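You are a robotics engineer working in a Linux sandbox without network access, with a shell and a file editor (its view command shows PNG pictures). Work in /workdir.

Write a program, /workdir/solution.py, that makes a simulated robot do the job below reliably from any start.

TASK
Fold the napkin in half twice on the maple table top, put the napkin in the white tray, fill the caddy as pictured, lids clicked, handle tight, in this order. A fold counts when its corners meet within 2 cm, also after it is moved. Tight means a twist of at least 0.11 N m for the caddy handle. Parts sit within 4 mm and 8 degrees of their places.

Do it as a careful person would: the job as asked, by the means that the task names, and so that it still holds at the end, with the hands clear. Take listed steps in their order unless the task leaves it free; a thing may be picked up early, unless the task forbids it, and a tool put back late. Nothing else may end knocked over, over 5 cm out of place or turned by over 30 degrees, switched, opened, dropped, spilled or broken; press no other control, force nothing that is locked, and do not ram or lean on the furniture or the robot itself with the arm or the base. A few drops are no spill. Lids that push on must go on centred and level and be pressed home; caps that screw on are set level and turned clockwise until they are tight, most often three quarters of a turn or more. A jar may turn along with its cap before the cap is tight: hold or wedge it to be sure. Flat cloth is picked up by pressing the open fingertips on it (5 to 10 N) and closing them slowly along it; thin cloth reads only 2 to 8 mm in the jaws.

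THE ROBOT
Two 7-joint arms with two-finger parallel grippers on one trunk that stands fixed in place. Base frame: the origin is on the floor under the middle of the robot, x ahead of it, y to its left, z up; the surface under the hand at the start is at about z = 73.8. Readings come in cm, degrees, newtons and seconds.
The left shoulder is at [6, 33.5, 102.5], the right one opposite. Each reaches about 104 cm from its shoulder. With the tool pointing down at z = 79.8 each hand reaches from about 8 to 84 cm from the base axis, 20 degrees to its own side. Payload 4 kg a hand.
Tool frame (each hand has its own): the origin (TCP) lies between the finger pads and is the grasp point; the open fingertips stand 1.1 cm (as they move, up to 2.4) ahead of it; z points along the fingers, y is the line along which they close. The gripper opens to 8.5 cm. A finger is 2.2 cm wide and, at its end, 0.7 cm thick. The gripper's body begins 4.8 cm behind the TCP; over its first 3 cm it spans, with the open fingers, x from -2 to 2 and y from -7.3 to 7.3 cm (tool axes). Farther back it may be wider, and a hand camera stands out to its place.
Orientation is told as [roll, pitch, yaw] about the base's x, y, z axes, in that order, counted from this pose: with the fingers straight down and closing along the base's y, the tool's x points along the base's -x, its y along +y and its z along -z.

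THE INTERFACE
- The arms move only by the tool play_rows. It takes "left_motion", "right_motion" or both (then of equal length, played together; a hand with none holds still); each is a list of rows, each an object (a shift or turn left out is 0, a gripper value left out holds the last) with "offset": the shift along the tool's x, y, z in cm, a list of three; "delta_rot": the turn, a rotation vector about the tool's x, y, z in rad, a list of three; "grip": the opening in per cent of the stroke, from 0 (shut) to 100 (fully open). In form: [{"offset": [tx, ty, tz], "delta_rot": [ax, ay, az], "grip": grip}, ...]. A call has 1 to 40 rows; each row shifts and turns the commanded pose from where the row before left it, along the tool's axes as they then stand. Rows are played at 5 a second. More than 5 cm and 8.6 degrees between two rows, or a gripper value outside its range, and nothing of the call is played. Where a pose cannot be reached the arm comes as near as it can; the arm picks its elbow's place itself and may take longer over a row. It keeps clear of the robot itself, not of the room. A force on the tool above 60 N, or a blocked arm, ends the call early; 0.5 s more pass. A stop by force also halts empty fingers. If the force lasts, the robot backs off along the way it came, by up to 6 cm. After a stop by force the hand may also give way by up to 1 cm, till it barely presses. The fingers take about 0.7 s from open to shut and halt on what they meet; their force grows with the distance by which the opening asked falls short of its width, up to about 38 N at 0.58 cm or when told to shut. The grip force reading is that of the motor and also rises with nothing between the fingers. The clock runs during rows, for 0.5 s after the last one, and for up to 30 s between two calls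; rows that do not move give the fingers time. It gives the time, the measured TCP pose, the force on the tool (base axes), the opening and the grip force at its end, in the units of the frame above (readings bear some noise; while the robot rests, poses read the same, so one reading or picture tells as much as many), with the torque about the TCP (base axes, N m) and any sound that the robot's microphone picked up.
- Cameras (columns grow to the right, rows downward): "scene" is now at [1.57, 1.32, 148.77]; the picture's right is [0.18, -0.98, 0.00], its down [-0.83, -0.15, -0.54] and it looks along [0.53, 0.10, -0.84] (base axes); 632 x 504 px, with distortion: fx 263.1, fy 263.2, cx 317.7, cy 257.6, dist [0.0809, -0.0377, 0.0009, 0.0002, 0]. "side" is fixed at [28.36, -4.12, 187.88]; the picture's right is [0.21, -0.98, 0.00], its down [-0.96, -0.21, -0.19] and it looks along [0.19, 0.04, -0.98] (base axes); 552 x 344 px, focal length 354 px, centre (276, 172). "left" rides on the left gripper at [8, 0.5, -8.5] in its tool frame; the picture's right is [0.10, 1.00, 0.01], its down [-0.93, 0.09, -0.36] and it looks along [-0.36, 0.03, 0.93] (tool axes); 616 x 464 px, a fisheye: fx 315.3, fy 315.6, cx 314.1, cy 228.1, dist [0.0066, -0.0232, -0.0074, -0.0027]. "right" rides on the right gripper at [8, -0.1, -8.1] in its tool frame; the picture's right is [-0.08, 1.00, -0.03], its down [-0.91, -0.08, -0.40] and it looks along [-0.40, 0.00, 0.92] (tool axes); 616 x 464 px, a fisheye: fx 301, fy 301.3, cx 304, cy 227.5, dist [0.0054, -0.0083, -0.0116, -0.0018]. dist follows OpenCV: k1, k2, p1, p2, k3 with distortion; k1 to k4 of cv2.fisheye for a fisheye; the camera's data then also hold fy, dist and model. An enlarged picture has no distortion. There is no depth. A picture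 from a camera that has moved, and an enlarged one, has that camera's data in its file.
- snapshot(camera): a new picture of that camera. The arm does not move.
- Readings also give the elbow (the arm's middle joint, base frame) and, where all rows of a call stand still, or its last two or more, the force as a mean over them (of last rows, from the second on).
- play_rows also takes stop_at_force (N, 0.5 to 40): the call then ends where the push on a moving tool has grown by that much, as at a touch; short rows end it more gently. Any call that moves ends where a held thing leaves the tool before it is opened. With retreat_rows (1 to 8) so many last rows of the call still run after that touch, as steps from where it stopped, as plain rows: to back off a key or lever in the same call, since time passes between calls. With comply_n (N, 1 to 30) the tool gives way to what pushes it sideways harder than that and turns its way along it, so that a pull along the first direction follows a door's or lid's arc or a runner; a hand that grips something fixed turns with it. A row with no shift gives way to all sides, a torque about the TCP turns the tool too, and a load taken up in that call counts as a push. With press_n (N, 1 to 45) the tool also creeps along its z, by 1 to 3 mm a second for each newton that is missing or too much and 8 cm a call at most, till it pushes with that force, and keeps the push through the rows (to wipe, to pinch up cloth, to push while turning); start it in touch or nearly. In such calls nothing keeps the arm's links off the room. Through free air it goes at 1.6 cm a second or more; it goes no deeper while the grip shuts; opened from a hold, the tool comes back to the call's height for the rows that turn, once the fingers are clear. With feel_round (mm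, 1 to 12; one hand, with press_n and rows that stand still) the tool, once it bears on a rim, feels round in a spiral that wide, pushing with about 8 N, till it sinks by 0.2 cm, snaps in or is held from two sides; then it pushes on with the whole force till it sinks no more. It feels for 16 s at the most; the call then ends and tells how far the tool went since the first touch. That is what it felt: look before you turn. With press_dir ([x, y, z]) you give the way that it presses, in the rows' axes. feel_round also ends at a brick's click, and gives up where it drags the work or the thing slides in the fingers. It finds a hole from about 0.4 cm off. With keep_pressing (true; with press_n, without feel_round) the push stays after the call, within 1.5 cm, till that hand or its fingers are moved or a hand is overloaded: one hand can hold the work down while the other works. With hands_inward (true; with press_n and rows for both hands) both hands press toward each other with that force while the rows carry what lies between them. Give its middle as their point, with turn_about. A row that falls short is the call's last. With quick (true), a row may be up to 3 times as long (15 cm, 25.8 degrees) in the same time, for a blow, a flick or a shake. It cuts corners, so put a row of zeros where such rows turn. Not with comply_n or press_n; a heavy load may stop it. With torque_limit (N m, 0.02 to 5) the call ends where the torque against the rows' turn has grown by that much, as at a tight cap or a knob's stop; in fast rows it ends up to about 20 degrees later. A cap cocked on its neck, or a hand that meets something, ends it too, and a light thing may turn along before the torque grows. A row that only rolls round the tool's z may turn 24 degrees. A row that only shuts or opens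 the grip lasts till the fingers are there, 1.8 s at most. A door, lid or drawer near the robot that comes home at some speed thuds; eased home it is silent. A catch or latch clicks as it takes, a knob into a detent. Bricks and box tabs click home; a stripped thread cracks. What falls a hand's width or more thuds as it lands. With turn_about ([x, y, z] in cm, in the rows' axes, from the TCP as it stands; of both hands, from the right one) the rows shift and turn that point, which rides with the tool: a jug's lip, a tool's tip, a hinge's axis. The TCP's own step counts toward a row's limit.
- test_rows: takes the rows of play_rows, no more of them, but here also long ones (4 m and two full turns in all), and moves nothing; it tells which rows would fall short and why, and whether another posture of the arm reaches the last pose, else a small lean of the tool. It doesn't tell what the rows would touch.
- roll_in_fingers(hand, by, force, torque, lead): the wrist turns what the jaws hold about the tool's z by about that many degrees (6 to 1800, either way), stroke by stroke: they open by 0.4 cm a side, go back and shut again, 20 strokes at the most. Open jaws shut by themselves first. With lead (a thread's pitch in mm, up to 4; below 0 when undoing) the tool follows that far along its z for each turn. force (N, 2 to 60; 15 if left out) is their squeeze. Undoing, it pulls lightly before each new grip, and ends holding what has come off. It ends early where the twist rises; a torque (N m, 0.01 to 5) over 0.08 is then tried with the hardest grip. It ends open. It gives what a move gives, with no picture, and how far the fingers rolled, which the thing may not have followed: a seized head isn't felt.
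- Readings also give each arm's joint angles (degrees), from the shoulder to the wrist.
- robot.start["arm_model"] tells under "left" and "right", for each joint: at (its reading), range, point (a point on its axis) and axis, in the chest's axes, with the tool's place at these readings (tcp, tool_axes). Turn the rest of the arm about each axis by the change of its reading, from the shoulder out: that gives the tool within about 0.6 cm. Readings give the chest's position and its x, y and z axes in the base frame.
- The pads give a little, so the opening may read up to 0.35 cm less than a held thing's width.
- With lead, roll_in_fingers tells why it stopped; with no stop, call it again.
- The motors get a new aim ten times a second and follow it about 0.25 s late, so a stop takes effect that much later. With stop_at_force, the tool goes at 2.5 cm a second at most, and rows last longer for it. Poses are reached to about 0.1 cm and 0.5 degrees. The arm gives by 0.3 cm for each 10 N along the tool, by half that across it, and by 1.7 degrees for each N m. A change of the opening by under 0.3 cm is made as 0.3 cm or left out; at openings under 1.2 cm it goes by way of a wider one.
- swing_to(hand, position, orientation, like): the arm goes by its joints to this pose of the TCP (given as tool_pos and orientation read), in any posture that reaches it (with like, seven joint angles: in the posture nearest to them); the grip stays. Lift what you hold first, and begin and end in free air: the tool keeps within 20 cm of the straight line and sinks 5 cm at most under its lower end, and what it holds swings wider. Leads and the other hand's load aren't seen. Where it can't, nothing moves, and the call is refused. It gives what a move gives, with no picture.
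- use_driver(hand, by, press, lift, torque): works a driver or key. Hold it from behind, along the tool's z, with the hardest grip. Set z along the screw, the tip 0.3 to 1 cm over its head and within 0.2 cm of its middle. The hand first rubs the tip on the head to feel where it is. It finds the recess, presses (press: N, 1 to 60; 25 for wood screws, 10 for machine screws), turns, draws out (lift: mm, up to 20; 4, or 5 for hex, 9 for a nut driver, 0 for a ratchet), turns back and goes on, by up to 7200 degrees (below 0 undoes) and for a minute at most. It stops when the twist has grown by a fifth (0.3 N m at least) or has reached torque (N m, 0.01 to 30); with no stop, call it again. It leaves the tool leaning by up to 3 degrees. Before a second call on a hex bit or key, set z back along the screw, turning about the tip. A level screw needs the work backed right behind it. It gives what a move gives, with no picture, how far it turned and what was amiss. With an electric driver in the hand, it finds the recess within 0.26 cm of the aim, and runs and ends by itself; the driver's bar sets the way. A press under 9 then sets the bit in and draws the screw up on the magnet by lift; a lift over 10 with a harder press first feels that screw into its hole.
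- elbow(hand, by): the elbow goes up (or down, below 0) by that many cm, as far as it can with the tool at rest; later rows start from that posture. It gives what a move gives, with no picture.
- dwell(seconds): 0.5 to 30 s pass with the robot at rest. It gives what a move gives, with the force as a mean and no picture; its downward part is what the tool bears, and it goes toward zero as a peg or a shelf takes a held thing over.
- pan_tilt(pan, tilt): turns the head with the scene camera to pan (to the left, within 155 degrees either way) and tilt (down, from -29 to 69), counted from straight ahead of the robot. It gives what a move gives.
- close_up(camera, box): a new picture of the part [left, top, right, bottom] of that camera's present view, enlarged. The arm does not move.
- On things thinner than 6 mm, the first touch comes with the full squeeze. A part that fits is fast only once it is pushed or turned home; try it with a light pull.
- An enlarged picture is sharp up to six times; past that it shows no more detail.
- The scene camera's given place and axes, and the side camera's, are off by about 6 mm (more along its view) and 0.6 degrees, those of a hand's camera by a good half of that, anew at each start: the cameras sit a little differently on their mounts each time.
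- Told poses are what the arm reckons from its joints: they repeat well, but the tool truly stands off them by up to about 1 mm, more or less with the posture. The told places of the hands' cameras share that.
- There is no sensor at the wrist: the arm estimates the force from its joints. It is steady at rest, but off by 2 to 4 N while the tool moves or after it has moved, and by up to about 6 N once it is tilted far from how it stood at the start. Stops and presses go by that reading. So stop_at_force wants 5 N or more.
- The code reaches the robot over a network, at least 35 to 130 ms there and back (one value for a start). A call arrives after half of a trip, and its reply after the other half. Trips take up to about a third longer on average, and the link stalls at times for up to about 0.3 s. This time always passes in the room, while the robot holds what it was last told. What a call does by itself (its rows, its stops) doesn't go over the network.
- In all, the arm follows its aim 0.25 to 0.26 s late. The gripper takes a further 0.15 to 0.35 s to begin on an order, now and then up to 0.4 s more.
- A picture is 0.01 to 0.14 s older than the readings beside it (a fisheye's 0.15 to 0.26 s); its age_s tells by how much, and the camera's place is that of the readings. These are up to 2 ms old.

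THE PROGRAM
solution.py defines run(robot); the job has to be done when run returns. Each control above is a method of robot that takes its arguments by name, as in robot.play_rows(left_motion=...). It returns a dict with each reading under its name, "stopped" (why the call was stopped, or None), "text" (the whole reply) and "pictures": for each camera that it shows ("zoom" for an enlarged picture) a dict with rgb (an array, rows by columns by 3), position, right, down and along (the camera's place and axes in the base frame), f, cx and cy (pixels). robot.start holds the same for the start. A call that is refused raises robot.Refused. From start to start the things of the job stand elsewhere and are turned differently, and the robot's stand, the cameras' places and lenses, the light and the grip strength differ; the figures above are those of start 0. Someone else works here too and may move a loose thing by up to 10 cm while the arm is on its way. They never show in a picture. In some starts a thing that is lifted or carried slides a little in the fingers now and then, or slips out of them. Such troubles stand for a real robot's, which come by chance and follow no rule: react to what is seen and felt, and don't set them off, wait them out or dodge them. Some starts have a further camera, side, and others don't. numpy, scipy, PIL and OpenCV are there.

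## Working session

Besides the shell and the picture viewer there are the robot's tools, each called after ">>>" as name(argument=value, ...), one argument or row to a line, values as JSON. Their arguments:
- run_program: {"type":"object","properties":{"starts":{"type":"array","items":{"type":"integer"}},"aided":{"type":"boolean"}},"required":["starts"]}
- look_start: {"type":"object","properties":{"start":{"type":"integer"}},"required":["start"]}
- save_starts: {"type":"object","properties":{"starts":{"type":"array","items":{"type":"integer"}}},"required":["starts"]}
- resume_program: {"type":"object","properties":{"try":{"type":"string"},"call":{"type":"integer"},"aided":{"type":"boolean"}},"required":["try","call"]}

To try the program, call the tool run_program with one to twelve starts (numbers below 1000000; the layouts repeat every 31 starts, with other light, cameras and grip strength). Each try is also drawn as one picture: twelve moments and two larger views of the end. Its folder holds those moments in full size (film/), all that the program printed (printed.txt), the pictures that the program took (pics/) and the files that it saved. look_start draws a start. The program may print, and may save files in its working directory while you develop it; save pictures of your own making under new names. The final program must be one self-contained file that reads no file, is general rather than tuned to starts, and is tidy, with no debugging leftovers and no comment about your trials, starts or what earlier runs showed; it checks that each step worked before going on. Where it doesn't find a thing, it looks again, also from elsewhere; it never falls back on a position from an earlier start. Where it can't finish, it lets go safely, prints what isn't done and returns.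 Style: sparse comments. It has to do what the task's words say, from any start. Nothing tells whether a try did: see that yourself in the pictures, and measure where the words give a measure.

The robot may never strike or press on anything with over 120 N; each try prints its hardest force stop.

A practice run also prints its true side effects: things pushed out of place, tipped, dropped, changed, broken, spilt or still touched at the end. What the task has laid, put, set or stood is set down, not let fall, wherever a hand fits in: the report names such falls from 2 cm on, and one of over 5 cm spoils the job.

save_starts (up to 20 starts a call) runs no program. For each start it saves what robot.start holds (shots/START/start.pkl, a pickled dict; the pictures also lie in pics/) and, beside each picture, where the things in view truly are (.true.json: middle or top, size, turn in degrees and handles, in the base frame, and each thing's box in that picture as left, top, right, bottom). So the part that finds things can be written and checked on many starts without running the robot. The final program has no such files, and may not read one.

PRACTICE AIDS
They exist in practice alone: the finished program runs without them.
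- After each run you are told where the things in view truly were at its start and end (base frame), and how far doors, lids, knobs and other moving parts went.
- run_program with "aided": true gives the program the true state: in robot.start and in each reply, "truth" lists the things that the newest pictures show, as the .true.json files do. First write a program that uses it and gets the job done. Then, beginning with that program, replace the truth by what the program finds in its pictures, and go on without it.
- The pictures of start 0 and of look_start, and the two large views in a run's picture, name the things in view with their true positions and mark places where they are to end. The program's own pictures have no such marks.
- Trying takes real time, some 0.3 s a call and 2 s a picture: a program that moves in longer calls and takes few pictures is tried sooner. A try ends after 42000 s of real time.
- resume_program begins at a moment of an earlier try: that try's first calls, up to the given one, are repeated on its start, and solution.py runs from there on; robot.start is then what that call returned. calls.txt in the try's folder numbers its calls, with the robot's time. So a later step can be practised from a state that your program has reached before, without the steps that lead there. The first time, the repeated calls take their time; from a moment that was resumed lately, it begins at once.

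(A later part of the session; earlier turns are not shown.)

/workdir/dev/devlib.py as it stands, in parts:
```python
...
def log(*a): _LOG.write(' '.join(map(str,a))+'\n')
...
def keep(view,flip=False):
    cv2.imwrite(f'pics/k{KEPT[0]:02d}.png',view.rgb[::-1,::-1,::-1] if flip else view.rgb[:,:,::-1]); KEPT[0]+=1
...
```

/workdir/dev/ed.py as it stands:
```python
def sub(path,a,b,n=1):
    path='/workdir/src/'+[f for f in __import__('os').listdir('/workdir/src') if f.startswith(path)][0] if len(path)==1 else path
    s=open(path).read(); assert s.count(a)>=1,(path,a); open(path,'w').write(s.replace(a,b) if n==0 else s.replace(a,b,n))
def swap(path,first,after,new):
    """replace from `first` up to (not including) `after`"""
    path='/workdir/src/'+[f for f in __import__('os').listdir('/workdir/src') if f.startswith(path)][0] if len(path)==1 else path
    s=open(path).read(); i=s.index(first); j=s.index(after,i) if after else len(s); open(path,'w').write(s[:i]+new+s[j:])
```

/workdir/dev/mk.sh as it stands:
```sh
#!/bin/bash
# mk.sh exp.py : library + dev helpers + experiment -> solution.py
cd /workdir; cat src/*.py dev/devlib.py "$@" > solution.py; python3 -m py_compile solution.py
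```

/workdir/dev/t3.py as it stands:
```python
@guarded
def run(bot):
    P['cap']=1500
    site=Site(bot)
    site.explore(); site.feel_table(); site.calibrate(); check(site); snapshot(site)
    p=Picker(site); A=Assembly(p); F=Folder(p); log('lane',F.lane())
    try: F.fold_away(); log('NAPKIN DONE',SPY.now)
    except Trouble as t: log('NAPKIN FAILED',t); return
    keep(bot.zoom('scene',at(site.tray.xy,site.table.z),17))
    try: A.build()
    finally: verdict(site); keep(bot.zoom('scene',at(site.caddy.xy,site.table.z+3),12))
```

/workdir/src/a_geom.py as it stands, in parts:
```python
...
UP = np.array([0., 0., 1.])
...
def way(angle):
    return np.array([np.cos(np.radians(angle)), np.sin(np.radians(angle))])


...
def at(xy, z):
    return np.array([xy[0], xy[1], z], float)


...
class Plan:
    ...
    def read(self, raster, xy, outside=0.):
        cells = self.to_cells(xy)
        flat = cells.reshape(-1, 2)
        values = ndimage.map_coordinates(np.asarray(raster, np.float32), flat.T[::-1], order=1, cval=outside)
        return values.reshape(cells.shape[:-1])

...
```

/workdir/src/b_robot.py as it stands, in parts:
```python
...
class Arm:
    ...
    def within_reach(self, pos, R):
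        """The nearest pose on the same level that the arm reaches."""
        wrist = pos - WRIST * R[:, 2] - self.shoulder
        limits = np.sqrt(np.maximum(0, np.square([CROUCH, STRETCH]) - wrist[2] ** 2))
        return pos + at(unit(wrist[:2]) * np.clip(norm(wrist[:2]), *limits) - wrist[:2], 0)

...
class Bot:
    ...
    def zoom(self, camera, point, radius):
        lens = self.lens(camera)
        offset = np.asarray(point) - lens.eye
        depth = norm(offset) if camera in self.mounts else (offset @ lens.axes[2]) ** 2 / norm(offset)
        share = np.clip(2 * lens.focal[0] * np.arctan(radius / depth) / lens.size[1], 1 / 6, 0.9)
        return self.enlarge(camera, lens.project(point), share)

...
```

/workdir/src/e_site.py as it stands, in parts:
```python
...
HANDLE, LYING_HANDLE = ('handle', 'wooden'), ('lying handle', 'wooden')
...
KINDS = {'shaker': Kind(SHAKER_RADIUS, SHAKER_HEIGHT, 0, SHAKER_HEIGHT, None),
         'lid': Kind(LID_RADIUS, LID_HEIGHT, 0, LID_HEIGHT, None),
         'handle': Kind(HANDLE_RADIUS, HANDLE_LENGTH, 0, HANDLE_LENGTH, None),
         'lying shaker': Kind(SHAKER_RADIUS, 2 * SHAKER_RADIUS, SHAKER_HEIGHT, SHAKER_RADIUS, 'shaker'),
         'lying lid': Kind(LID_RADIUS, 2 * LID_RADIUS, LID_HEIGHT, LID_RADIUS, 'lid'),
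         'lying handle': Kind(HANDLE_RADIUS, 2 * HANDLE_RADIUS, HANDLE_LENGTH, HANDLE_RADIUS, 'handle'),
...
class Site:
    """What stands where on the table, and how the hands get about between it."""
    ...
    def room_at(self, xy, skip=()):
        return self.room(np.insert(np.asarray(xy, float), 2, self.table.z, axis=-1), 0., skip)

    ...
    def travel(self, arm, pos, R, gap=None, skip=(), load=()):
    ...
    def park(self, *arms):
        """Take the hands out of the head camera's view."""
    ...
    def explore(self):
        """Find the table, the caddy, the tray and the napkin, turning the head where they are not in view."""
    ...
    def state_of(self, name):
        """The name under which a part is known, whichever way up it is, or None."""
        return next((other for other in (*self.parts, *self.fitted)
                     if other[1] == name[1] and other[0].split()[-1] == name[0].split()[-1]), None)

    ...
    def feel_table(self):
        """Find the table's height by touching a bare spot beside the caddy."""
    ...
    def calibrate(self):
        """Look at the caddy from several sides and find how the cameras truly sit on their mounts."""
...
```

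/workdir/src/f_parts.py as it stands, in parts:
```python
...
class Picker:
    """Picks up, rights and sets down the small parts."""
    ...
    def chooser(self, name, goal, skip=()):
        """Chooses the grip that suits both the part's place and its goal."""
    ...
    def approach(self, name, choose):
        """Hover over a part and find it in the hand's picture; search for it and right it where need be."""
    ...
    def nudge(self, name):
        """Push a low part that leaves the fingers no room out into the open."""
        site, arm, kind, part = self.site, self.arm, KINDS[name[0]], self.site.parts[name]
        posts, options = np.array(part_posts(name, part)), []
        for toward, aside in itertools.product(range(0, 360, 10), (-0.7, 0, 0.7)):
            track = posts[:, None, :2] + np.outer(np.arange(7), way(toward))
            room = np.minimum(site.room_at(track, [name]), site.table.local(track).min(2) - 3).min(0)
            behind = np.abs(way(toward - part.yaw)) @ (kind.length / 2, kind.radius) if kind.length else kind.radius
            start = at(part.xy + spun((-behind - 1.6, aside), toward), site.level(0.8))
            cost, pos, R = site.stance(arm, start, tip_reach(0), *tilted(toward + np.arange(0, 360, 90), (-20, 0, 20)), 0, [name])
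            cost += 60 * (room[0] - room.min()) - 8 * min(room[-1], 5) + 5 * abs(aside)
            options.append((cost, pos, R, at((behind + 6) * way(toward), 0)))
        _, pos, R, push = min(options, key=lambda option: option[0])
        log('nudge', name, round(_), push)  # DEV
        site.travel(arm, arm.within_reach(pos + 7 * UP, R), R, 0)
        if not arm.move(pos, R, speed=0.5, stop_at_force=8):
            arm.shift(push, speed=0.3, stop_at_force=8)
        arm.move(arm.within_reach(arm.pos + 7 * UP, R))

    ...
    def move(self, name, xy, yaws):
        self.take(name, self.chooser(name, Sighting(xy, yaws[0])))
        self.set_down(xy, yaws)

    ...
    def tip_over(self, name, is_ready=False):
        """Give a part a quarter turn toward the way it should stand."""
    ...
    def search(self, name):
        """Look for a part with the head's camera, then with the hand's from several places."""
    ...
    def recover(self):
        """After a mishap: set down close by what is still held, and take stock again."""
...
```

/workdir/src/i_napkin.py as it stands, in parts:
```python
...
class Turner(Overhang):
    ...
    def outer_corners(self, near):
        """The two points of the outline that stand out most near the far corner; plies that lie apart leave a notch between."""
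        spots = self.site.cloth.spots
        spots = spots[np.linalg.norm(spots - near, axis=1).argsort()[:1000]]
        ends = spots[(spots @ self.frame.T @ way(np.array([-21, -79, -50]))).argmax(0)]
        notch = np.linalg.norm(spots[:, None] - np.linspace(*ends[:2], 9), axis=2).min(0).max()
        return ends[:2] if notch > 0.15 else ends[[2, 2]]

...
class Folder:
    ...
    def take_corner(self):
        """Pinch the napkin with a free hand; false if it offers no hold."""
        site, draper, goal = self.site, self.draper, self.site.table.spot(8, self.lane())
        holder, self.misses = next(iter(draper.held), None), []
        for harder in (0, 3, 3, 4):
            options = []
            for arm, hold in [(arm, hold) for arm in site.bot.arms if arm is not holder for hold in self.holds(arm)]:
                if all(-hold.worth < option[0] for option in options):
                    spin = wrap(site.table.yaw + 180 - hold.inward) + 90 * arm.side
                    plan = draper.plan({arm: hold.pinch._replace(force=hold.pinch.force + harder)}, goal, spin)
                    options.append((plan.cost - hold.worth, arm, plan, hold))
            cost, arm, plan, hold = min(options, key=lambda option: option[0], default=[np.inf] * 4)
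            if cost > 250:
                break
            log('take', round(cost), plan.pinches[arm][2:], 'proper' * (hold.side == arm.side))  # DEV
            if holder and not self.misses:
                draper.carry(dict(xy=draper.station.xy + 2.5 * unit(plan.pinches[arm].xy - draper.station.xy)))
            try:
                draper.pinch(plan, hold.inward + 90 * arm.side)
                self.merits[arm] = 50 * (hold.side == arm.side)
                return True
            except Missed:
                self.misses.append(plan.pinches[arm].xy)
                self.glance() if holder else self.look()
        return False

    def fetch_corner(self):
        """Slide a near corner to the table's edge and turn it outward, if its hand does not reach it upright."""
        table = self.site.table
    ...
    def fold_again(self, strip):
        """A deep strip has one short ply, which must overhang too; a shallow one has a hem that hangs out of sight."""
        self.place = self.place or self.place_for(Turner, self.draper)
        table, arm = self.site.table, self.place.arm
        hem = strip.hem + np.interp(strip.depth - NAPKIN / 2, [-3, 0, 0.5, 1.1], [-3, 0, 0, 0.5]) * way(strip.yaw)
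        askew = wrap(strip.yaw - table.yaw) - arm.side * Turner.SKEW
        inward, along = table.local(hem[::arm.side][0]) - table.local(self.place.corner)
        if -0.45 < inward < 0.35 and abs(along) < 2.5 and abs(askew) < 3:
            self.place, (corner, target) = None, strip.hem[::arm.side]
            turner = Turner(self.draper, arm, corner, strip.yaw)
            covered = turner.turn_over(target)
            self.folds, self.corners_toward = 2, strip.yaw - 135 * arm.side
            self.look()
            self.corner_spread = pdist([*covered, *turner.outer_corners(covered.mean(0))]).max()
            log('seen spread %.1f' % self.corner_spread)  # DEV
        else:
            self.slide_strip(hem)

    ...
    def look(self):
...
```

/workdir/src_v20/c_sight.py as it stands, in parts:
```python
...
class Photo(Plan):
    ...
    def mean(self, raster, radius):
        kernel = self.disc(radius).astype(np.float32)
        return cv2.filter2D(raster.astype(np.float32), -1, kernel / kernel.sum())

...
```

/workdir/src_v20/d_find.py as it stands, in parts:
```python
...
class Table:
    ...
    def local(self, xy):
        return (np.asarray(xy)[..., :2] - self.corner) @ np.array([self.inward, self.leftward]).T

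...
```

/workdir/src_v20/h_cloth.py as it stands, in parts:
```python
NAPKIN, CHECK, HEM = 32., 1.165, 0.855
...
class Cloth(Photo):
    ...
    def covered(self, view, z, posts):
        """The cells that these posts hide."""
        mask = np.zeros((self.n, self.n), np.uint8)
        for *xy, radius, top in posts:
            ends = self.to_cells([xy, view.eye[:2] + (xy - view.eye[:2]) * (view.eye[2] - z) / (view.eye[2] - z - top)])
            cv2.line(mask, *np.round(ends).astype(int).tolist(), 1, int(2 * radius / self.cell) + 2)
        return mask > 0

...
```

```bash
cd /workdir && grep -v '^  #' runs/154_start206/log.txt | cut -c1-220 | grep -n -E 'PRINT|packet|seen spread|over |arc|pull$' | sed -n 1,60p
```

```text
29:PRINT 158 the napkin slipped out of the fingers; looking again
58:packet [[-4.6, 53.1], [-0.0, 21.8]] [ 31.57  16.39 513.56   0.78]
61:packet [[-4.2, 52.7], [2.1, 21.9]] [ 31.44  16.45 523.08   0.74]
64:packet [[-3.1, 53.0], [2.0, 22.1]] [ 31.33  16.49 523.3    0.74]
67:pull
69:arc 22 [[-19.0, 21.0], [-46.0, 1.0]]
70:  over 3.0,22.6,-0.0 3.6,23.0,0.1 2.5,25.1,3.4 2.3,25.1,3.3 g 0.2 0.16 call 313
72:packet [[0.5, 37.5], [3.2, 20.1]] [ 17.58  17.07 289.42   0.68]
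73:seen spread 2.2
75:packet [[0.5, 37.5], [3.2, 20.1]] [ 17.58  17.07 289.17   0.68]
115:packet [[-4.3, 52.7], [1.3, 21.7]] [ 31.59  16.21 520.56   0.88]
118:packet [[-3.6, 52.8], [2.2, 21.6]] [ 31.76  16.36 524.92   0.89]
121:packet [[-2.8, 53.1], [2.4, 21.7]] [ 31.8   16.38 526.03   0.88]
124:pull
126:arc 23 [[-19.0, 22.0], [-45.0, 1.0]]
127:  over 2.1,25.0,3.4 3.5,23.0,0.5 3.4,22.6,-0.0 2.3,25.1,3.4 g 0.2 0.2 call 521
129:packet [[2.2, 37.3], [2.6, 21.1]] [ 16.2   16.5  257.13   0.57]
130:seen spread 1.5
132:packet [[2.2, 37.3], [2.6, 21.1]] [ 16.2   16.5  257.13   0.57]
158:packet [[-4.4, 52.2], [1.3, 21.2]] [ 31.49  16.5  526.97   0.81]
161:packet [[-3.0, 52.4], [1.9, 21.4]] [ 31.39  16.53 525.64   0.8 ]
164:pull
166:arc 22 [[-19.0, 26.0], [-46.0, 1.0]]
168:  over -1.1,51.3,6.2 -0.8,51.5,6.2 2.9,21.6,-0.0 3.4,22.0,0.2 g 0.2 3.01 call 662
170:packet [[-3.7, 53.0], [3.0, 21.5]] [ 32.21  16.46 523.37   0.87]
171:seen spread 0.4
173:packet [[-3.7, 53.0], [3.0, 21.5]] [ 32.21  16.46 523.33   0.87]
```

```bash
cd /workdir && cat > /tmp/e.py <<'EOF'
exec(open('dev/ed.py').read())
sub('i','''            self.folds, self.corners_toward = 2, strip.yaw - 135 * arm.side
            self.look()
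            self.corner_spread = pdist([*covered, *turner.outer_corners(covered.mean(0))]).max()
''','''            self.look()
            if self.site.cloth.area < 0.43 * NAPKIN ** 2:
                self.folds, self.corners_toward = 2, strip.yaw - 135 * arm.side
                self.corner_spread = pdist([*covered, *turner.outer_corners(covered.mean(0))]).max()
''')
EOF
python3 /tmp/e.py; cp -r src src_v21; cat dev/devlib.py; cat dev/t11.py dev/t12.py; grep -n 'PRINT' runs/154_start205/log.txt | head -20
```

```text
# ---- dev helpers ----
import time, pickle, os, re
_LOG = open('log.txt', 'w', buffering=1)
np.set_printoptions(precision=2, suppress=True, linewidth=200)
def log(*a): _LOG.write(' '.join(map(str,a))+'\n')
def print(*a): log('PRINT',SPY.n,*a)
class Spy:
    def __init__(s, robot):
        s._r = robot; s.Refused = robot.Refused; s.n = 0; s.t0 = time.time(); s.truth = {}
        s.resumed = None
        s.start = robot.start
        if 'arm_model' not in robot.start or robot.start.get('time_s', 1) > 0:
            k = int(re.search(r'start(\d+)', os.getcwd()).group(1))
            s.start = pickle.load(open(f'/workdir/dev/starts/{k}.pkl', 'rb')); s.resumed = robot.start
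        else:
            k = int(re.search(r'start(\d+)', os.getcwd()).group(1))
            pickle.dump(dict(robot.start), open(f'/workdir/dev/starts/{k}.pkl', 'wb'))
        s.k = k; s.begin = s.now = robot.start.get('time_s', 0)
        for t in (s.start.get('truth') or []) + (robot.start.get('truth') or []): s.truth[t['name']] = t
    def over(s): return s.now > s.begin + P.get('cap', 600)
    def __getattr__(s, name):
        def f(**kw):
            t = time.time(); s.n += 1
            try: o = getattr(s._r, name)(**kw)
            except s.Refused as e:
                log(f'  #{s.n} {name} REFUSED {e}'); raise
            if s.resumed is not None and not s.begin: s.begin = o.get('time_s', 0)
            s.now = o.get('time_s', s.now)
            for th in o.get('truth') or []: s.truth[th['name']] = th
            hs = [h for h in ('left', 'right') if h + '_motion' in kw or kw.get('hand') == h]
            ex = ' '.join(f"{h[0].upper()} {o[h+'_tool_pos']} {o[h+'_orientation']} F{o[h+'_force']} g{o[h+'_finger_gap']} j{[round(x) for x in o[h+'_joint angles']]}" for h in hs if h + '_tool_pos' in o)
            opt = {k: v for k, v in kw.items() if 'motion' not in k and k not in ('hand', 'position', 'orientation', 'like')}
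            log(f"  #{s.n} {name} {opt or ''} r{time.time()-t:.1f} t{o.get('time_s','')} {ex} {(o.get('stopped') or '')[:150]}")
            return o
        return f
def dev_bot(robot):
    global SPY
    SPY = Spy(robot); bot = Bot(SPY)
    if SPY.resumed is not None:
        bot.state.update(SPY.resumed)
        if 'left_tool_pos' not in SPY.resumed: bot.wait(0.5)
        bot.look('scene')
    return bot
def nap(tag=''):
    n = SPY.truth.get('napkin')
    if n: log('NAP', tag, n['own_corners'], 'open', n['lies_open'], 'top', n['top_z'], {k: v for k, v in n.items() if k not in ('own_corners', 'lies_open', 'top_z', 'box', 'name', 'corners')})
    return n and np.array(n['own_corners'])

FS=[]
_fi=Folder.__init__
def _finit(s,p): _fi(s,p); FS[:]=[s]
Folder.__init__=_finit
def checkpoint(site,tag):
    """state for resume_program"""
    b=site.bot; plain=lambda s:s and tuple(s)
    d=dict(errors=b.errors,whites=b.whites,wood=b.wood,table=dict(site.table.__dict__),caddy=plain(site.caddy),tray=plain(site.tray),parts={n:tuple(p) for n,p in site.parts.items()},
           fitted=site.fitted,ahead=site.ahead,arm=site.arm.name,heap=site.heap,n=SPY.n,F=[(f.folds,f.place and (f.place.arm.name,f.place.corner,f.place.yaw+90*f.place.arm.side),f.corners_toward) for f in FS])
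    pickle.dump(d,open(f'state_{tag}.pkl','wb'))
def restore(site,path):
    d=pickle.load(open(path,'rb')); b=site.bot
    b.errors,b.whites,b.wood=d['errors'],d['whites'],d['wood']; site.table=Table.__new__(Table); site.table.__dict__.update(d['table'])
    site.caddy,site.tray=Sighting(*d['caddy']),Sighting(*d['tray']); site.parts={n:Sighting(*p) for n,p in d['parts'].items()}
    site.fitted,site.ahead,site.arm,site.heap=d['fitted'],d['ahead'],getattr(b,d['arm']),d['heap']; SPY.n+=d['n']
def check(site):
    T=SPY.truth
    nm=lambda n:'caddy handle' if n[1]=='wooden' else n[1]+(' sprinkle shaker' if n[0].endswith('shaker') else ' shaker lid')
    if T: log('CHECK z %.2f'%(site.table.z-T['maple table top']['top'][2]),len(site.parts),np.array([norm(p.xy-T[nm(n)]['centre'][:2]) for n,p in site.parts.items() if nm(n) in T]))
def guarded(f):
    def run(robot):
        try: f(dev_bot(robot))
        except Exception:
            import traceback; log(traceback.format_exc())
    return run
SHOTS=[0]
def snapshot(site):
    """table-aligned top view with mask outline and corners"""
    tb,c=site.table,site.cloth; k=0.14
    S,Tt=np.meshgrid(np.arange(42,-4,-k),np.arange(80,20,-k),indexing='ij')
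    xy=tb.corner+S[...,None]*tb.inward+Tt[...,None]*tb.leftward
    im=c.view.sample(np.dstack([xy,np.full(S.shape,tb.z+.2)])).copy()
    m=c.read(c.mask,xy)>0.5; im[m&~ndimage.binary_erosion(m)]=(0,255,0)
    px=lambda p:tuple(int(v) for v in ((np.array([42,80])-tb.local(p))/k)[::-1])
    for q in c.corners: cv2.circle(im,px(q.xy),7,(255,0,0),1)
    n=SPY.truth.get('napkin')
    if n:
        cs=np.array(n['own_corners'])
        for i,p in enumerate(cs): cv2.putText(im,str(i),px(p),0,0.45,(255,255,0),1)
        D=np.linalg.norm(cs[:,None]-cs,axis=2)
        log('NAP',SHOTS[0],'call',SPY.n,n['lies_open'],*((' '.join('%.1f,%.1f,%.1f'%(*tb.local(p),p[2]-tb.z) for p in cs),'near',np.sort(D,1)[:,1].round(1),'spread %.1f'%D.max()) if np.sort(D,1)[:,1].max()<6 else ()))
    cv2.imwrite(f'pics/9{SHOTS[0]:02d}.png',im[:,:,::-1]); checkpoint(site,SHOTS[0]); dump(site,SHOTS[0]); SHOTS[0]+=1
def dump(site,tag):
    d=dict(site.cloth.view.__dict__); d['rgb']=cv2.imencode('.jpg',d['rgb'],[cv2.IMWRITE_JPEG_QUALITY,98,cv2.IMWRITE_JPEG_SAMPLING_FACTOR,cv2.IMWRITE_JPEG_SAMPLING_FACTOR_444])[1]
    pickle.dump((d,SPY.truth.get('napkin')),open(f'view_{tag}.pkl','wb'))
def resumed(bot,run,tag):
    site=Site(bot); restore(site,f'/workdir/runs/{run}/state_{tag}.pkl'); site.survey(); SHOTS[0]=10*(tag//10+1)
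    F=Folder(Picker(site))
    for f in pickle.load(open(f'/workdir/runs/{run}/state_{tag}.pkl','rb')).get('F',[]):
        F.foldings=1; F.folds,F.corners_toward=f[0],f[2]; F.place=f[1] and Turner(F.draper,getattr(bot,f[1][0]),*f[1][1:])
    return site,F
def hanging(site,tag='HANG',arms=None):
    if not SPY.truth: return
    b=site.bot; tb=site.table; m=np.mean([a.tip for a in arms or b.arms],0); keep(b.zoom('scene',m-7*UP,16))
    log(tag,' '.join('%.1f,%.1f,%.1f'%(*(tb.local(p)-tb.local(m)),p[2]-m[2]) for p in np.array(SPY.truth['napkin']['own_corners'])))

import json
P={}
def params(**d):
    q=json.load(open('/workdir/dev/queue.json')); P.update(d)
    if q: P.update(q[0]); log('PARAMS',q[0]); json.dump(q[1:],open('/workdir/dev/queue.json','w'))
KEPT=[0]
def keep(view,flip=False):
    cv2.imwrite(f'pics/k{KEPT[0]:02d}.png',view.rgb[::-1,::-1,::-1] if flip else view.rgb[:,:,::-1]); KEPT[0]+=1
def lag(site):
    if not P.get('lag'): return
    b=site.bot; b.wait(0.5); c=np.array(SPY.truth['napkin']['own_corners']); log(' lag',np.linalg.norm(c-b.right.tip,axis=1).round(1),b.left.gap,b.right.gap)
def lag2(site,tag=''):
    b=site.bot; b.wait(0.5); c=site.table.local(np.array(SPY.truth['napkin']['own_corners']))
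    log(' ',tag,'len %.1f lag %.1f %.1f across %.1f %.1f s %.1f %.1f mid %.1f'%(c[0,1]-c[1,1],c[3,1]-c[0,1],c[1,1]-c[2,1],c[3,0]-c[0,0],c[2,0]-c[1,0],c[0,0],c[1,0],c[:,1].mean()-site.table.local(b.right.tip)[1]),b.left.gap,b.right.gap)
def ridge(site):
    if SPY.truth: keep(site.bot.zoom('scene',(site.bot.left.tip+site.bot.right.tip)/2,14))
def corners(site,tag=''):
    if not SPY.truth: return
    site.bot.look('scene'); tb=site.table
    log(' ',tag,' '.join('%.1f,%.1f,%.1f'%(*tb.local(p),p[2]-tb.z) for p in np.array(SPY.truth['napkin']['own_corners'])),'g',site.bot.left.gap,site.bot.right.gap,'call',SPY.n)
def verdict(site):
    if not SPY.truth: return
    site.park(); site.bot.look('scene'); T=SPY.truth; c=T['sprinkle caddy']; z=T['maple table top']['top'][2]; c0=[t for t in SPY.start['truth'] if t['name']=='sprinkle caddy'][0]
    f=lambda n,xy:'%.2f/%.1f'%(norm(np.array(T[n]['centre'][:2])-xy),T[n]['centre'][2]-z) if n in T else '?'
    yaw=site.caddy.yaw+wrap(c['yaw']-site.caddy.yaw,90); w=lambda k:np.array(c['centre'][:2])+spun(WELLS[k],yaw)
    log('END caddy %.1f %d'%(norm(np.subtract(c['centre'],c0['centre'])),wrap(c['yaw']-c0['yaw'])),'H',f('caddy handle',c['centre'][:2]),'S',*[f(k+' sprinkle shaker',w(k)) for k in WELLS],'L',*[f(k+' shaker lid',w(k)) for k in WELLS])
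def corner_zoom(site):
    return
    if not SPY.truth: return
    c=np.array(SPY.truth['napkin']['own_corners']); v=site.bot.zoom('scene',c.mean(0),5); keep(v)
    d=dict(v.__dict__); d['rgb']=cv2.imencode('.png',d['rgb'])[1]; pickle.dump((d,c),open(f'corner_{SHOTS[0]-1}.pkl','wb'))
def in_hand(site,arm):
    if not SPY.truth: return
    c=np.array(SPY.truth['napkin']['own_corners']); y,l=yaw_and_lean(arm.axes)
    if norm(c.mean(0)-arm.tip)<5: log('  inhand',' '.join('%.1f,%.1f,%.1f'%tuple(p) for p in (c-arm.tip)@arm.axes),'spread %.1f'%np.linalg.norm(c[:,None]-c,axis=2).max(),'yaw %d lean %d h %.1f g %.2f'%(y,norm(l),arm.tip[2]-site.table.z,arm.gap))
@guarded
def run(bot):
    params(at=('148_start146',12),cap=330)
    site,F=resumed(bot,*P['at']); snapshot(site)
    _h=F.draper.stretch
    def st(m): _h(m); hanging(site)
    F.draper.stretch=st
    try: F.fold_away(); log('NAPKIN DONE',SPY.now)
    except Trouble as t: log('NAPKIN FAILED',t)
# release of the second fold, from the moment when both hands hold
@guarded
def run(bot):
    params(at=('148_start131',14),high=0,sweep=0,first=0)
    site=Site(bot); run_,tag=P['at']; restore(site,f'/workdir/runs/{run_}/state_{tag}.pkl'); SHOTS[0]=tag+1
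    o=[o for o in pickle.load(open('/workdir/dev/f8.pkl','rb')) if o['name']==run_.replace('_start','/') and o['tags'][1]==tag][0]
    arm=bot.left if o['side']>0 else bot.right; corner,target=o['hem'][::o['side']]
    D=Draper(site); T=Turner(D,arm,corner,o['yaw']); D.held=dict.fromkeys(bot.arms,TOOL_DOWN); D.take_station(bot.arms,0)
    target=target+T.DRIFT@T.frame; site.look_at_cloth(target+(-6,6)@T.frame,13); target=T.outer_corners(target).mean(0)
    a,b=T.CORNER_DROP,T.CREASE_DROP
    if P['high']:
        ARCH[:]=[(0.02,3.8),(0.09,6.8),(0.19,9.3),(0.32,11.2),(0.47,12.2),(0.61,12),(0.75,10.4),(0.89,7.8),(1,5.2)]
        target=o['hem'][::o['side']][1]; a,b=(-6.6,0.2),(-5.1,14.7)
    bites={arm:np.add(a,(0,(arm.tip[:2]-corner)@T.frame[1]-1.1)),arm.other:b}
    _p=bot.play
    def play(m,**k):
        n=max(map(len,m.values())); step=n if n>12 else 2
        for i in range(0,n,step):
            r=_p({a:rows[i:i+step] for a,rows in m.items()},**k)
            keep(bot.zoom('scene',at(target+(-4,8)@T.frame,site.level(3)),11))
        return r
    keep(bot.zoom('scene',(arm.tip+arm.other.tip)/2,11))
    bot.play=play
    T.carry({h:target+v@T.frame for h,v in bites.items()}); corners(site,'over')
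    T.release(list(bot.arms))
    bot.play=_p; site.park(); site.look_at_cloth(target+(-8,8)@T.frame,13); snapshot(site); keep(site.cloth.view)
142:PRINT 116 the napkin slipped out of the fingers; looking again
244:PRINT 199 the napkin slipped out of the fingers; looking again
778:PRINT 666 stopped in row 11 (right hand): the held thing left the tool; the commanded pose is now the measured one; trying again
807:PRINT 694 stopped in row 21 (right hand): the held thing left the tool; the commanded pose is now the measured one; trying again
833:PRINT 719 the fingers met something on their way to the pink lid; trying again
850:PRINT 735 the fingers met something on their way to the pink lid; trying again
867:PRINT 751 the fingers met something on their way to the pink lid; trying again
```

```bash
cd /workdir && cat > dev/t13.py <<'EOF'
@guarded
def run(bot):
    site=Site(bot); site.explore(); site.feel_table(); site.calibrate()
    p=Picker(site)
    def tell(tag,n):
        keep(bot.zoom('scene',at(site.caddy.xy,site.table.z),20)); t=SPY.truth
        log(tag,site.table.local(np.array(t[n]['centre'])).round(1),round(t[n]['centre'][2]-site.table.z,1),'caddy',site.table.local(np.array(t['sprinkle caddy']['centre'])).round(1))
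    def wall(name,d):
        yaws=site.caddy.yaw+np.arange(0,360,90); xy=site.caddy.xy+(6.5+d)*way(yaws).T
        i=np.argmax(np.minimum(site.room_at(xy,[name,'caddy']),7)-0.05*site.table.local(xy)[:,0]); return xy[i],yaws[i]
    name=min((n for n in site.parts if n[0]=='lid'),key=lambda n:-site.room_at(site.parts[n].xy,[n]))
    up,ly=('upturned lid',name[1]),('lying lid',name[1]); site.parts[up]=site.parts.pop(name)
    k=KINDS['lying lid']; KINDS['lying lid']=k._replace(tipped=None); p.tip_over(up); KINDS['lying lid']=k
    xy,yaw=wall(ly,1.4); p.move(ly,xy,[yaw,yaw+180]); site.park(); tell('lid before',name[1]+' shaker lid')
    site.parts[ly]=p.approach(ly,p.chooser(ly,site.parts[ly])); t=time.process_time(); p.nudge(ly); log('cpu',time.process_time()-t); p.recover(); tell('lid after',name[1]+' shaker lid')
    log(site.state_of(name) or p.search(name))
    xy,yaw=wall(LYING_HANDLE,3); p.move(LYING_HANDLE,xy,[yaw+90,yaw-90]); site.park(); tell('handle before','caddy handle')
    p.nudge(LYING_HANDLE); p.recover(); tell('handle after','caddy handle')
EOF
dev/mk.sh dev/t13.py
```

```text
(no output)
```

>>> run_program(
  starts=[205,207],
  aided=true,
)

```text
start 205: the program ran to its end; ended at 193 s after 102 calls; force stops 0; side effects: none; picture: runs/155_start205/film.png
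truly, at the start (base frame, cm): napkin middle [70.8, 3.8, 76.2], its own corners [[67.7, 14.3, 74.3], [67.5, 6.3, 74.3], [66.0, -1.9, 77.2], [66.6, 7.1, 74.3]], 22% lying open; maple table top top [84.7, 39.8, 74.3], turned -94.0 degrees; tray top [69.4, 33.7, 74.7], turned -78.0 degrees; sprinkle caddy middle [75.4, -19.9, 76.1], turned -97.0 degrees; pink sprinkle shaker middle [70.1, -39.9, 77.3], turned 92.0 degrees; blue sprinkle shaker middle [60.2, -25.9, 77.3], turned -126.0 degrees; yellow sprinkle shaker middle [82.4, -38.8, 77.3], turned -117.0 degrees; purple sprinkle shaker middle [66.2, -35.6, 77.3], turned -124.0 degrees; pink shaker lid middle [50.4, -16.9, 75.0], turned 169.0 degrees; blue shaker lid middle [56.4, -34.6, 75.0], turned 111.0 degrees; yellow shaker lid middle [75.4, -30.2, 75.0], turned 133.0 degrees; purple shaker lid middle [63.3, -0.2, 75.0], turned 169.0 degrees; caddy handle middle [62.9, -13.9, 75.7], turned -71.0 degrees; white tray middle [69.4, 33.7, 75.3], turned -78.0 degrees
truly, at the end (base frame, cm): napkin middle [70.8, 3.8, 76.2], its own corners [[67.7, 14.3, 74.3], [67.5, 6.3, 74.3], [66.0, -1.9, 77.2], [66.6, 7.1, 74.3]], 22% lying open; maple table top top [84.7, 39.8, 74.3], turned -94.0 degrees; tray top [69.4, 33.7, 74.7], turned -78.0 degrees; sprinkle caddy middle [75.4, -19.9, 76.1], turned -97.0 degrees; pink sprinkle shaker middle [70.1, -39.9, 77.3], turned 92.0 degrees; blue sprinkle shaker middle [60.2, -25.9, 77.3], turned -126.0 degrees; yellow sprinkle shaker middle [82.4, -38.8, 77.3], turned -117.0 degrees; purple sprinkle shaker middle [66.2, -35.6, 77.3], turned -124.0 degrees; pink shaker lid middle [79.1, -11.6, 75.0], turned 90.0 degrees; blue shaker lid middle [56.4, -34.6, 75.0], turned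 111.0 degrees; yellow shaker lid middle [75.4, -30.2, 75.0], turned 133.0 degrees; purple shaker lid middle [63.3, -0.2, 75.0], turned 169.0 degrees; caddy handle middle [64.0, -28.9, 75.6], turned 170.0 degrees; white pack middle [60.0, 51.9, 75.3], turned -96.0 degrees

start 207: the program ran to its end; ended at 203 s after 111 calls; force stops 0; side effects: none; picture: runs/155_start207/film.png
truly, at the start (base frame, cm): napkin middle [56.8, 9.1, 75.2], its own corners [[45.9, 16.4, 73.4], [49.0, 11.6, 73.1], [71.5, 1.7, 73.1], [52.4, 9.0, 76.8]], 25% lying open; maple table top top [61.8, 46.8, 73.1], turned -84.0 degrees; tray top [57.6, 36.7, 73.5], turned -88.0 degrees; sprinkle caddy middle [62.1, -15.8, 74.9], turned -87.0 degrees; pink sprinkle shaker middle [40.7, -21.1, 76.1], turned -1.0 degrees; blue sprinkle shaker middle [38.2, -14.4, 76.1], turned -179.0 degrees; yellow sprinkle shaker middle [50.5, -33.7, 76.1], turned -119.0 degrees; purple sprinkle shaker middle [80.8, -25.0, 76.1], turned -166.0 degrees; pink shaker lid middle [40.4, -28.8, 73.8], turned 113.0 degrees; blue shaker lid middle [46.1, 1.0, 73.8], turned -96.0 degrees; yellow shaker lid middle [50.4, -18.7, 73.8], turned 154.0 degrees; purple shaker lid middle [45.1, -8.1, 73.8], turned -51.0 degrees; caddy handle middle [67.1, -30.2, 74.5], turned -148.0 degrees; white tray middle [57.6, 36.7, 74.1], turned -88.0 degrees; blue pack middle [50.9, 54.9, 74.1], turned -114.0 degrees; caddy leaflet middle [85.3, 1.3, 86.3], turned -79.0 degrees
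truly, at the end (base frame, cm): napkin middle [56.8, 9.0, 75.1], its own corners [[45.9, 16.4, 73.4], [49.0, 11.6, 73.1], [71.5, 1.7, 73.1], [51.9, 8.6, 76.2]], 26% lying open; maple table top top [61.8, 46.8, 73.1], turned -84.0 degrees; tray top [57.6, 36.7, 73.5], turned -88.0 degrees; sprinkle caddy middle [62.1, -15.8, 74.9], turned -87.0 degrees; pink sprinkle shaker middle [40.7, -21.1, 76.1], turned -1.0 degrees; blue sprinkle shaker middle [38.2, -14.4, 76.1], turned -179.0 degrees; yellow sprinkle shaker middle [50.5, -33.7, 76.1], turned -119.0 degrees; purple sprinkle shaker middle [80.8, -25.0, 76.1], turned -166.0 degrees; pink shaker lid middle [40.4, -28.8, 73.8], turned 113.0 degrees; blue shaker lid middle [68.9, -8.5, 75.0], turned 98.0 degrees; yellow shaker lid middle [50.4, -18.7, 73.8], turned 154.0 degrees; purple shaker lid middle [45.1, -8.1, 73.8], turned -51.0 degrees; caddy handle middle [53.7, -27.9, 74.4], turned -109.0 degrees; white pack middle [39.6, 59.7, 74.1], turned -73.0 degrees; pink pack middle [38.0, 65.4, 74.1], turned -82.0 degrees; blue pack middle [50.9, 54.9, 74.1], turned -114.0 degrees
```

```bash
cd /workdir; for s in 205 207; do grep -v '^  #' runs/155_start$s/log.txt | cut -c1-200; done; python3 - <<'EOF'
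import cv2,glob,numpy as np
rows=[np.hstack([cv2.resize(cv2.imread(f),(400,320)) for f in sorted(glob.glob(f'/workdir/runs/155_start{s}/pics/k0*.png'))[:4]]) for s in (205,207)]
cv2.imwrite('/workdir/pics/m.png',np.vstack(rows))
EOF
```

```text
calib [-0.04  0.01  0.09 -0.15 -0.   -0.23  0.08  0.14  0.56  0.12 -0.12  0.03] rms 0.13209945343755847 [11, 8, 7, 10, 9]
lid before [29.6 31.2] 1.9 caddy [29.2 23.4]
nudge ('lying lid', 'pink') -2 [8.05 0.   0.  ]
cpu 0.39899903899999956
lid after [32.3 32. ] 0.8 caddy [29.2 23.4]
('lying lid', 'pink')
handle before [19.5 23.9] 1.4 caddy [29.2 23.4]
nudge ('lying handle', 'wooden') -20 [ -1.85 -10.51   0.  ]
handle after [18.4 13.7] 1.4 caddy [29.2 23.4]
calib [-0.53 -0.35  1.06 -0.18 -0.24  0.77 -0.05  0.06 -0.12 -0.39 -0.06  0.35] rms 0.24525929725835127 [12, 9, 5, 8, 7]
lid before [36.  21.1] 1.8 caddy [28.3 21.4]
nudge ('lying lid', 'blue') 3 [0.   7.99 0.  ]
cpu 0.3117683309999997
lid after [35.8 28. ] 1.8 caddy [28.3 21.4]
('lying lid', 'blue')
handle before [27.9 11.6] 1.2 caddy [28.3 21.4]
nudge ('lying handle', 'wooden') -26 [-10.16  -3.7    0.  ]
handle after [18.8 10.2] 1.2 caddy [28.3 21.4]
```

View /workdir/pics/m.png

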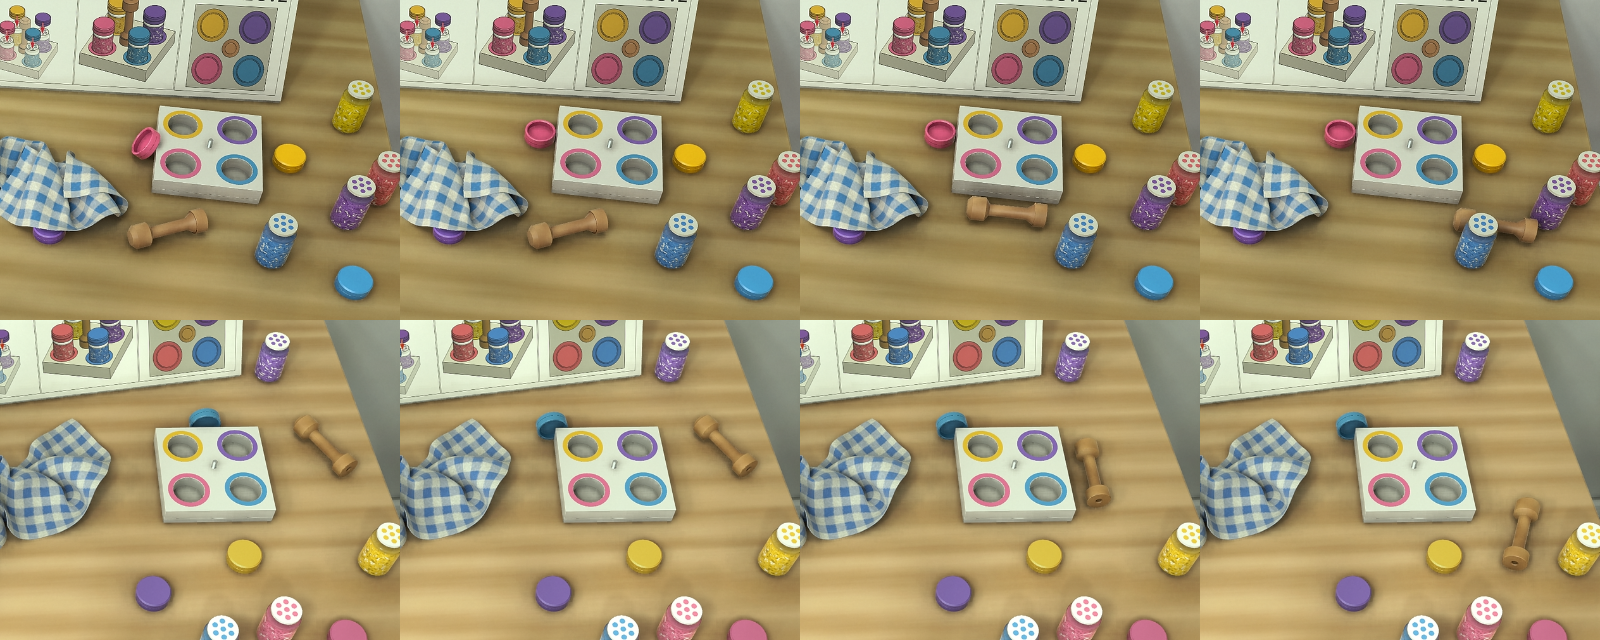

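```bash
cd /workdir && cat > /tmp/e.py <<'EOF'
exec(open('dev/ed.py').read())
sub('f','''        site.travel(arm, arm.within_reach(pos + 7 * UP, R), R, 0)
        if not arm.move''','''        site.travel(arm, arm.within_reach(pos + 7 * UP, R), R, 0)
        del site.parts[name]
        if not arm.move''')
EOF
python3 /tmp/e.py; rm -r src_v21; cp -r src src_v21; sed -i "s/P\['cap'\]=1500/P['cap']=2200/" dev/t3.py; dev/mk.sh dev/t3.py; df -h /workdir | tail -1
```

```text
/dev/vda        252G   14G   68G  18% /
```

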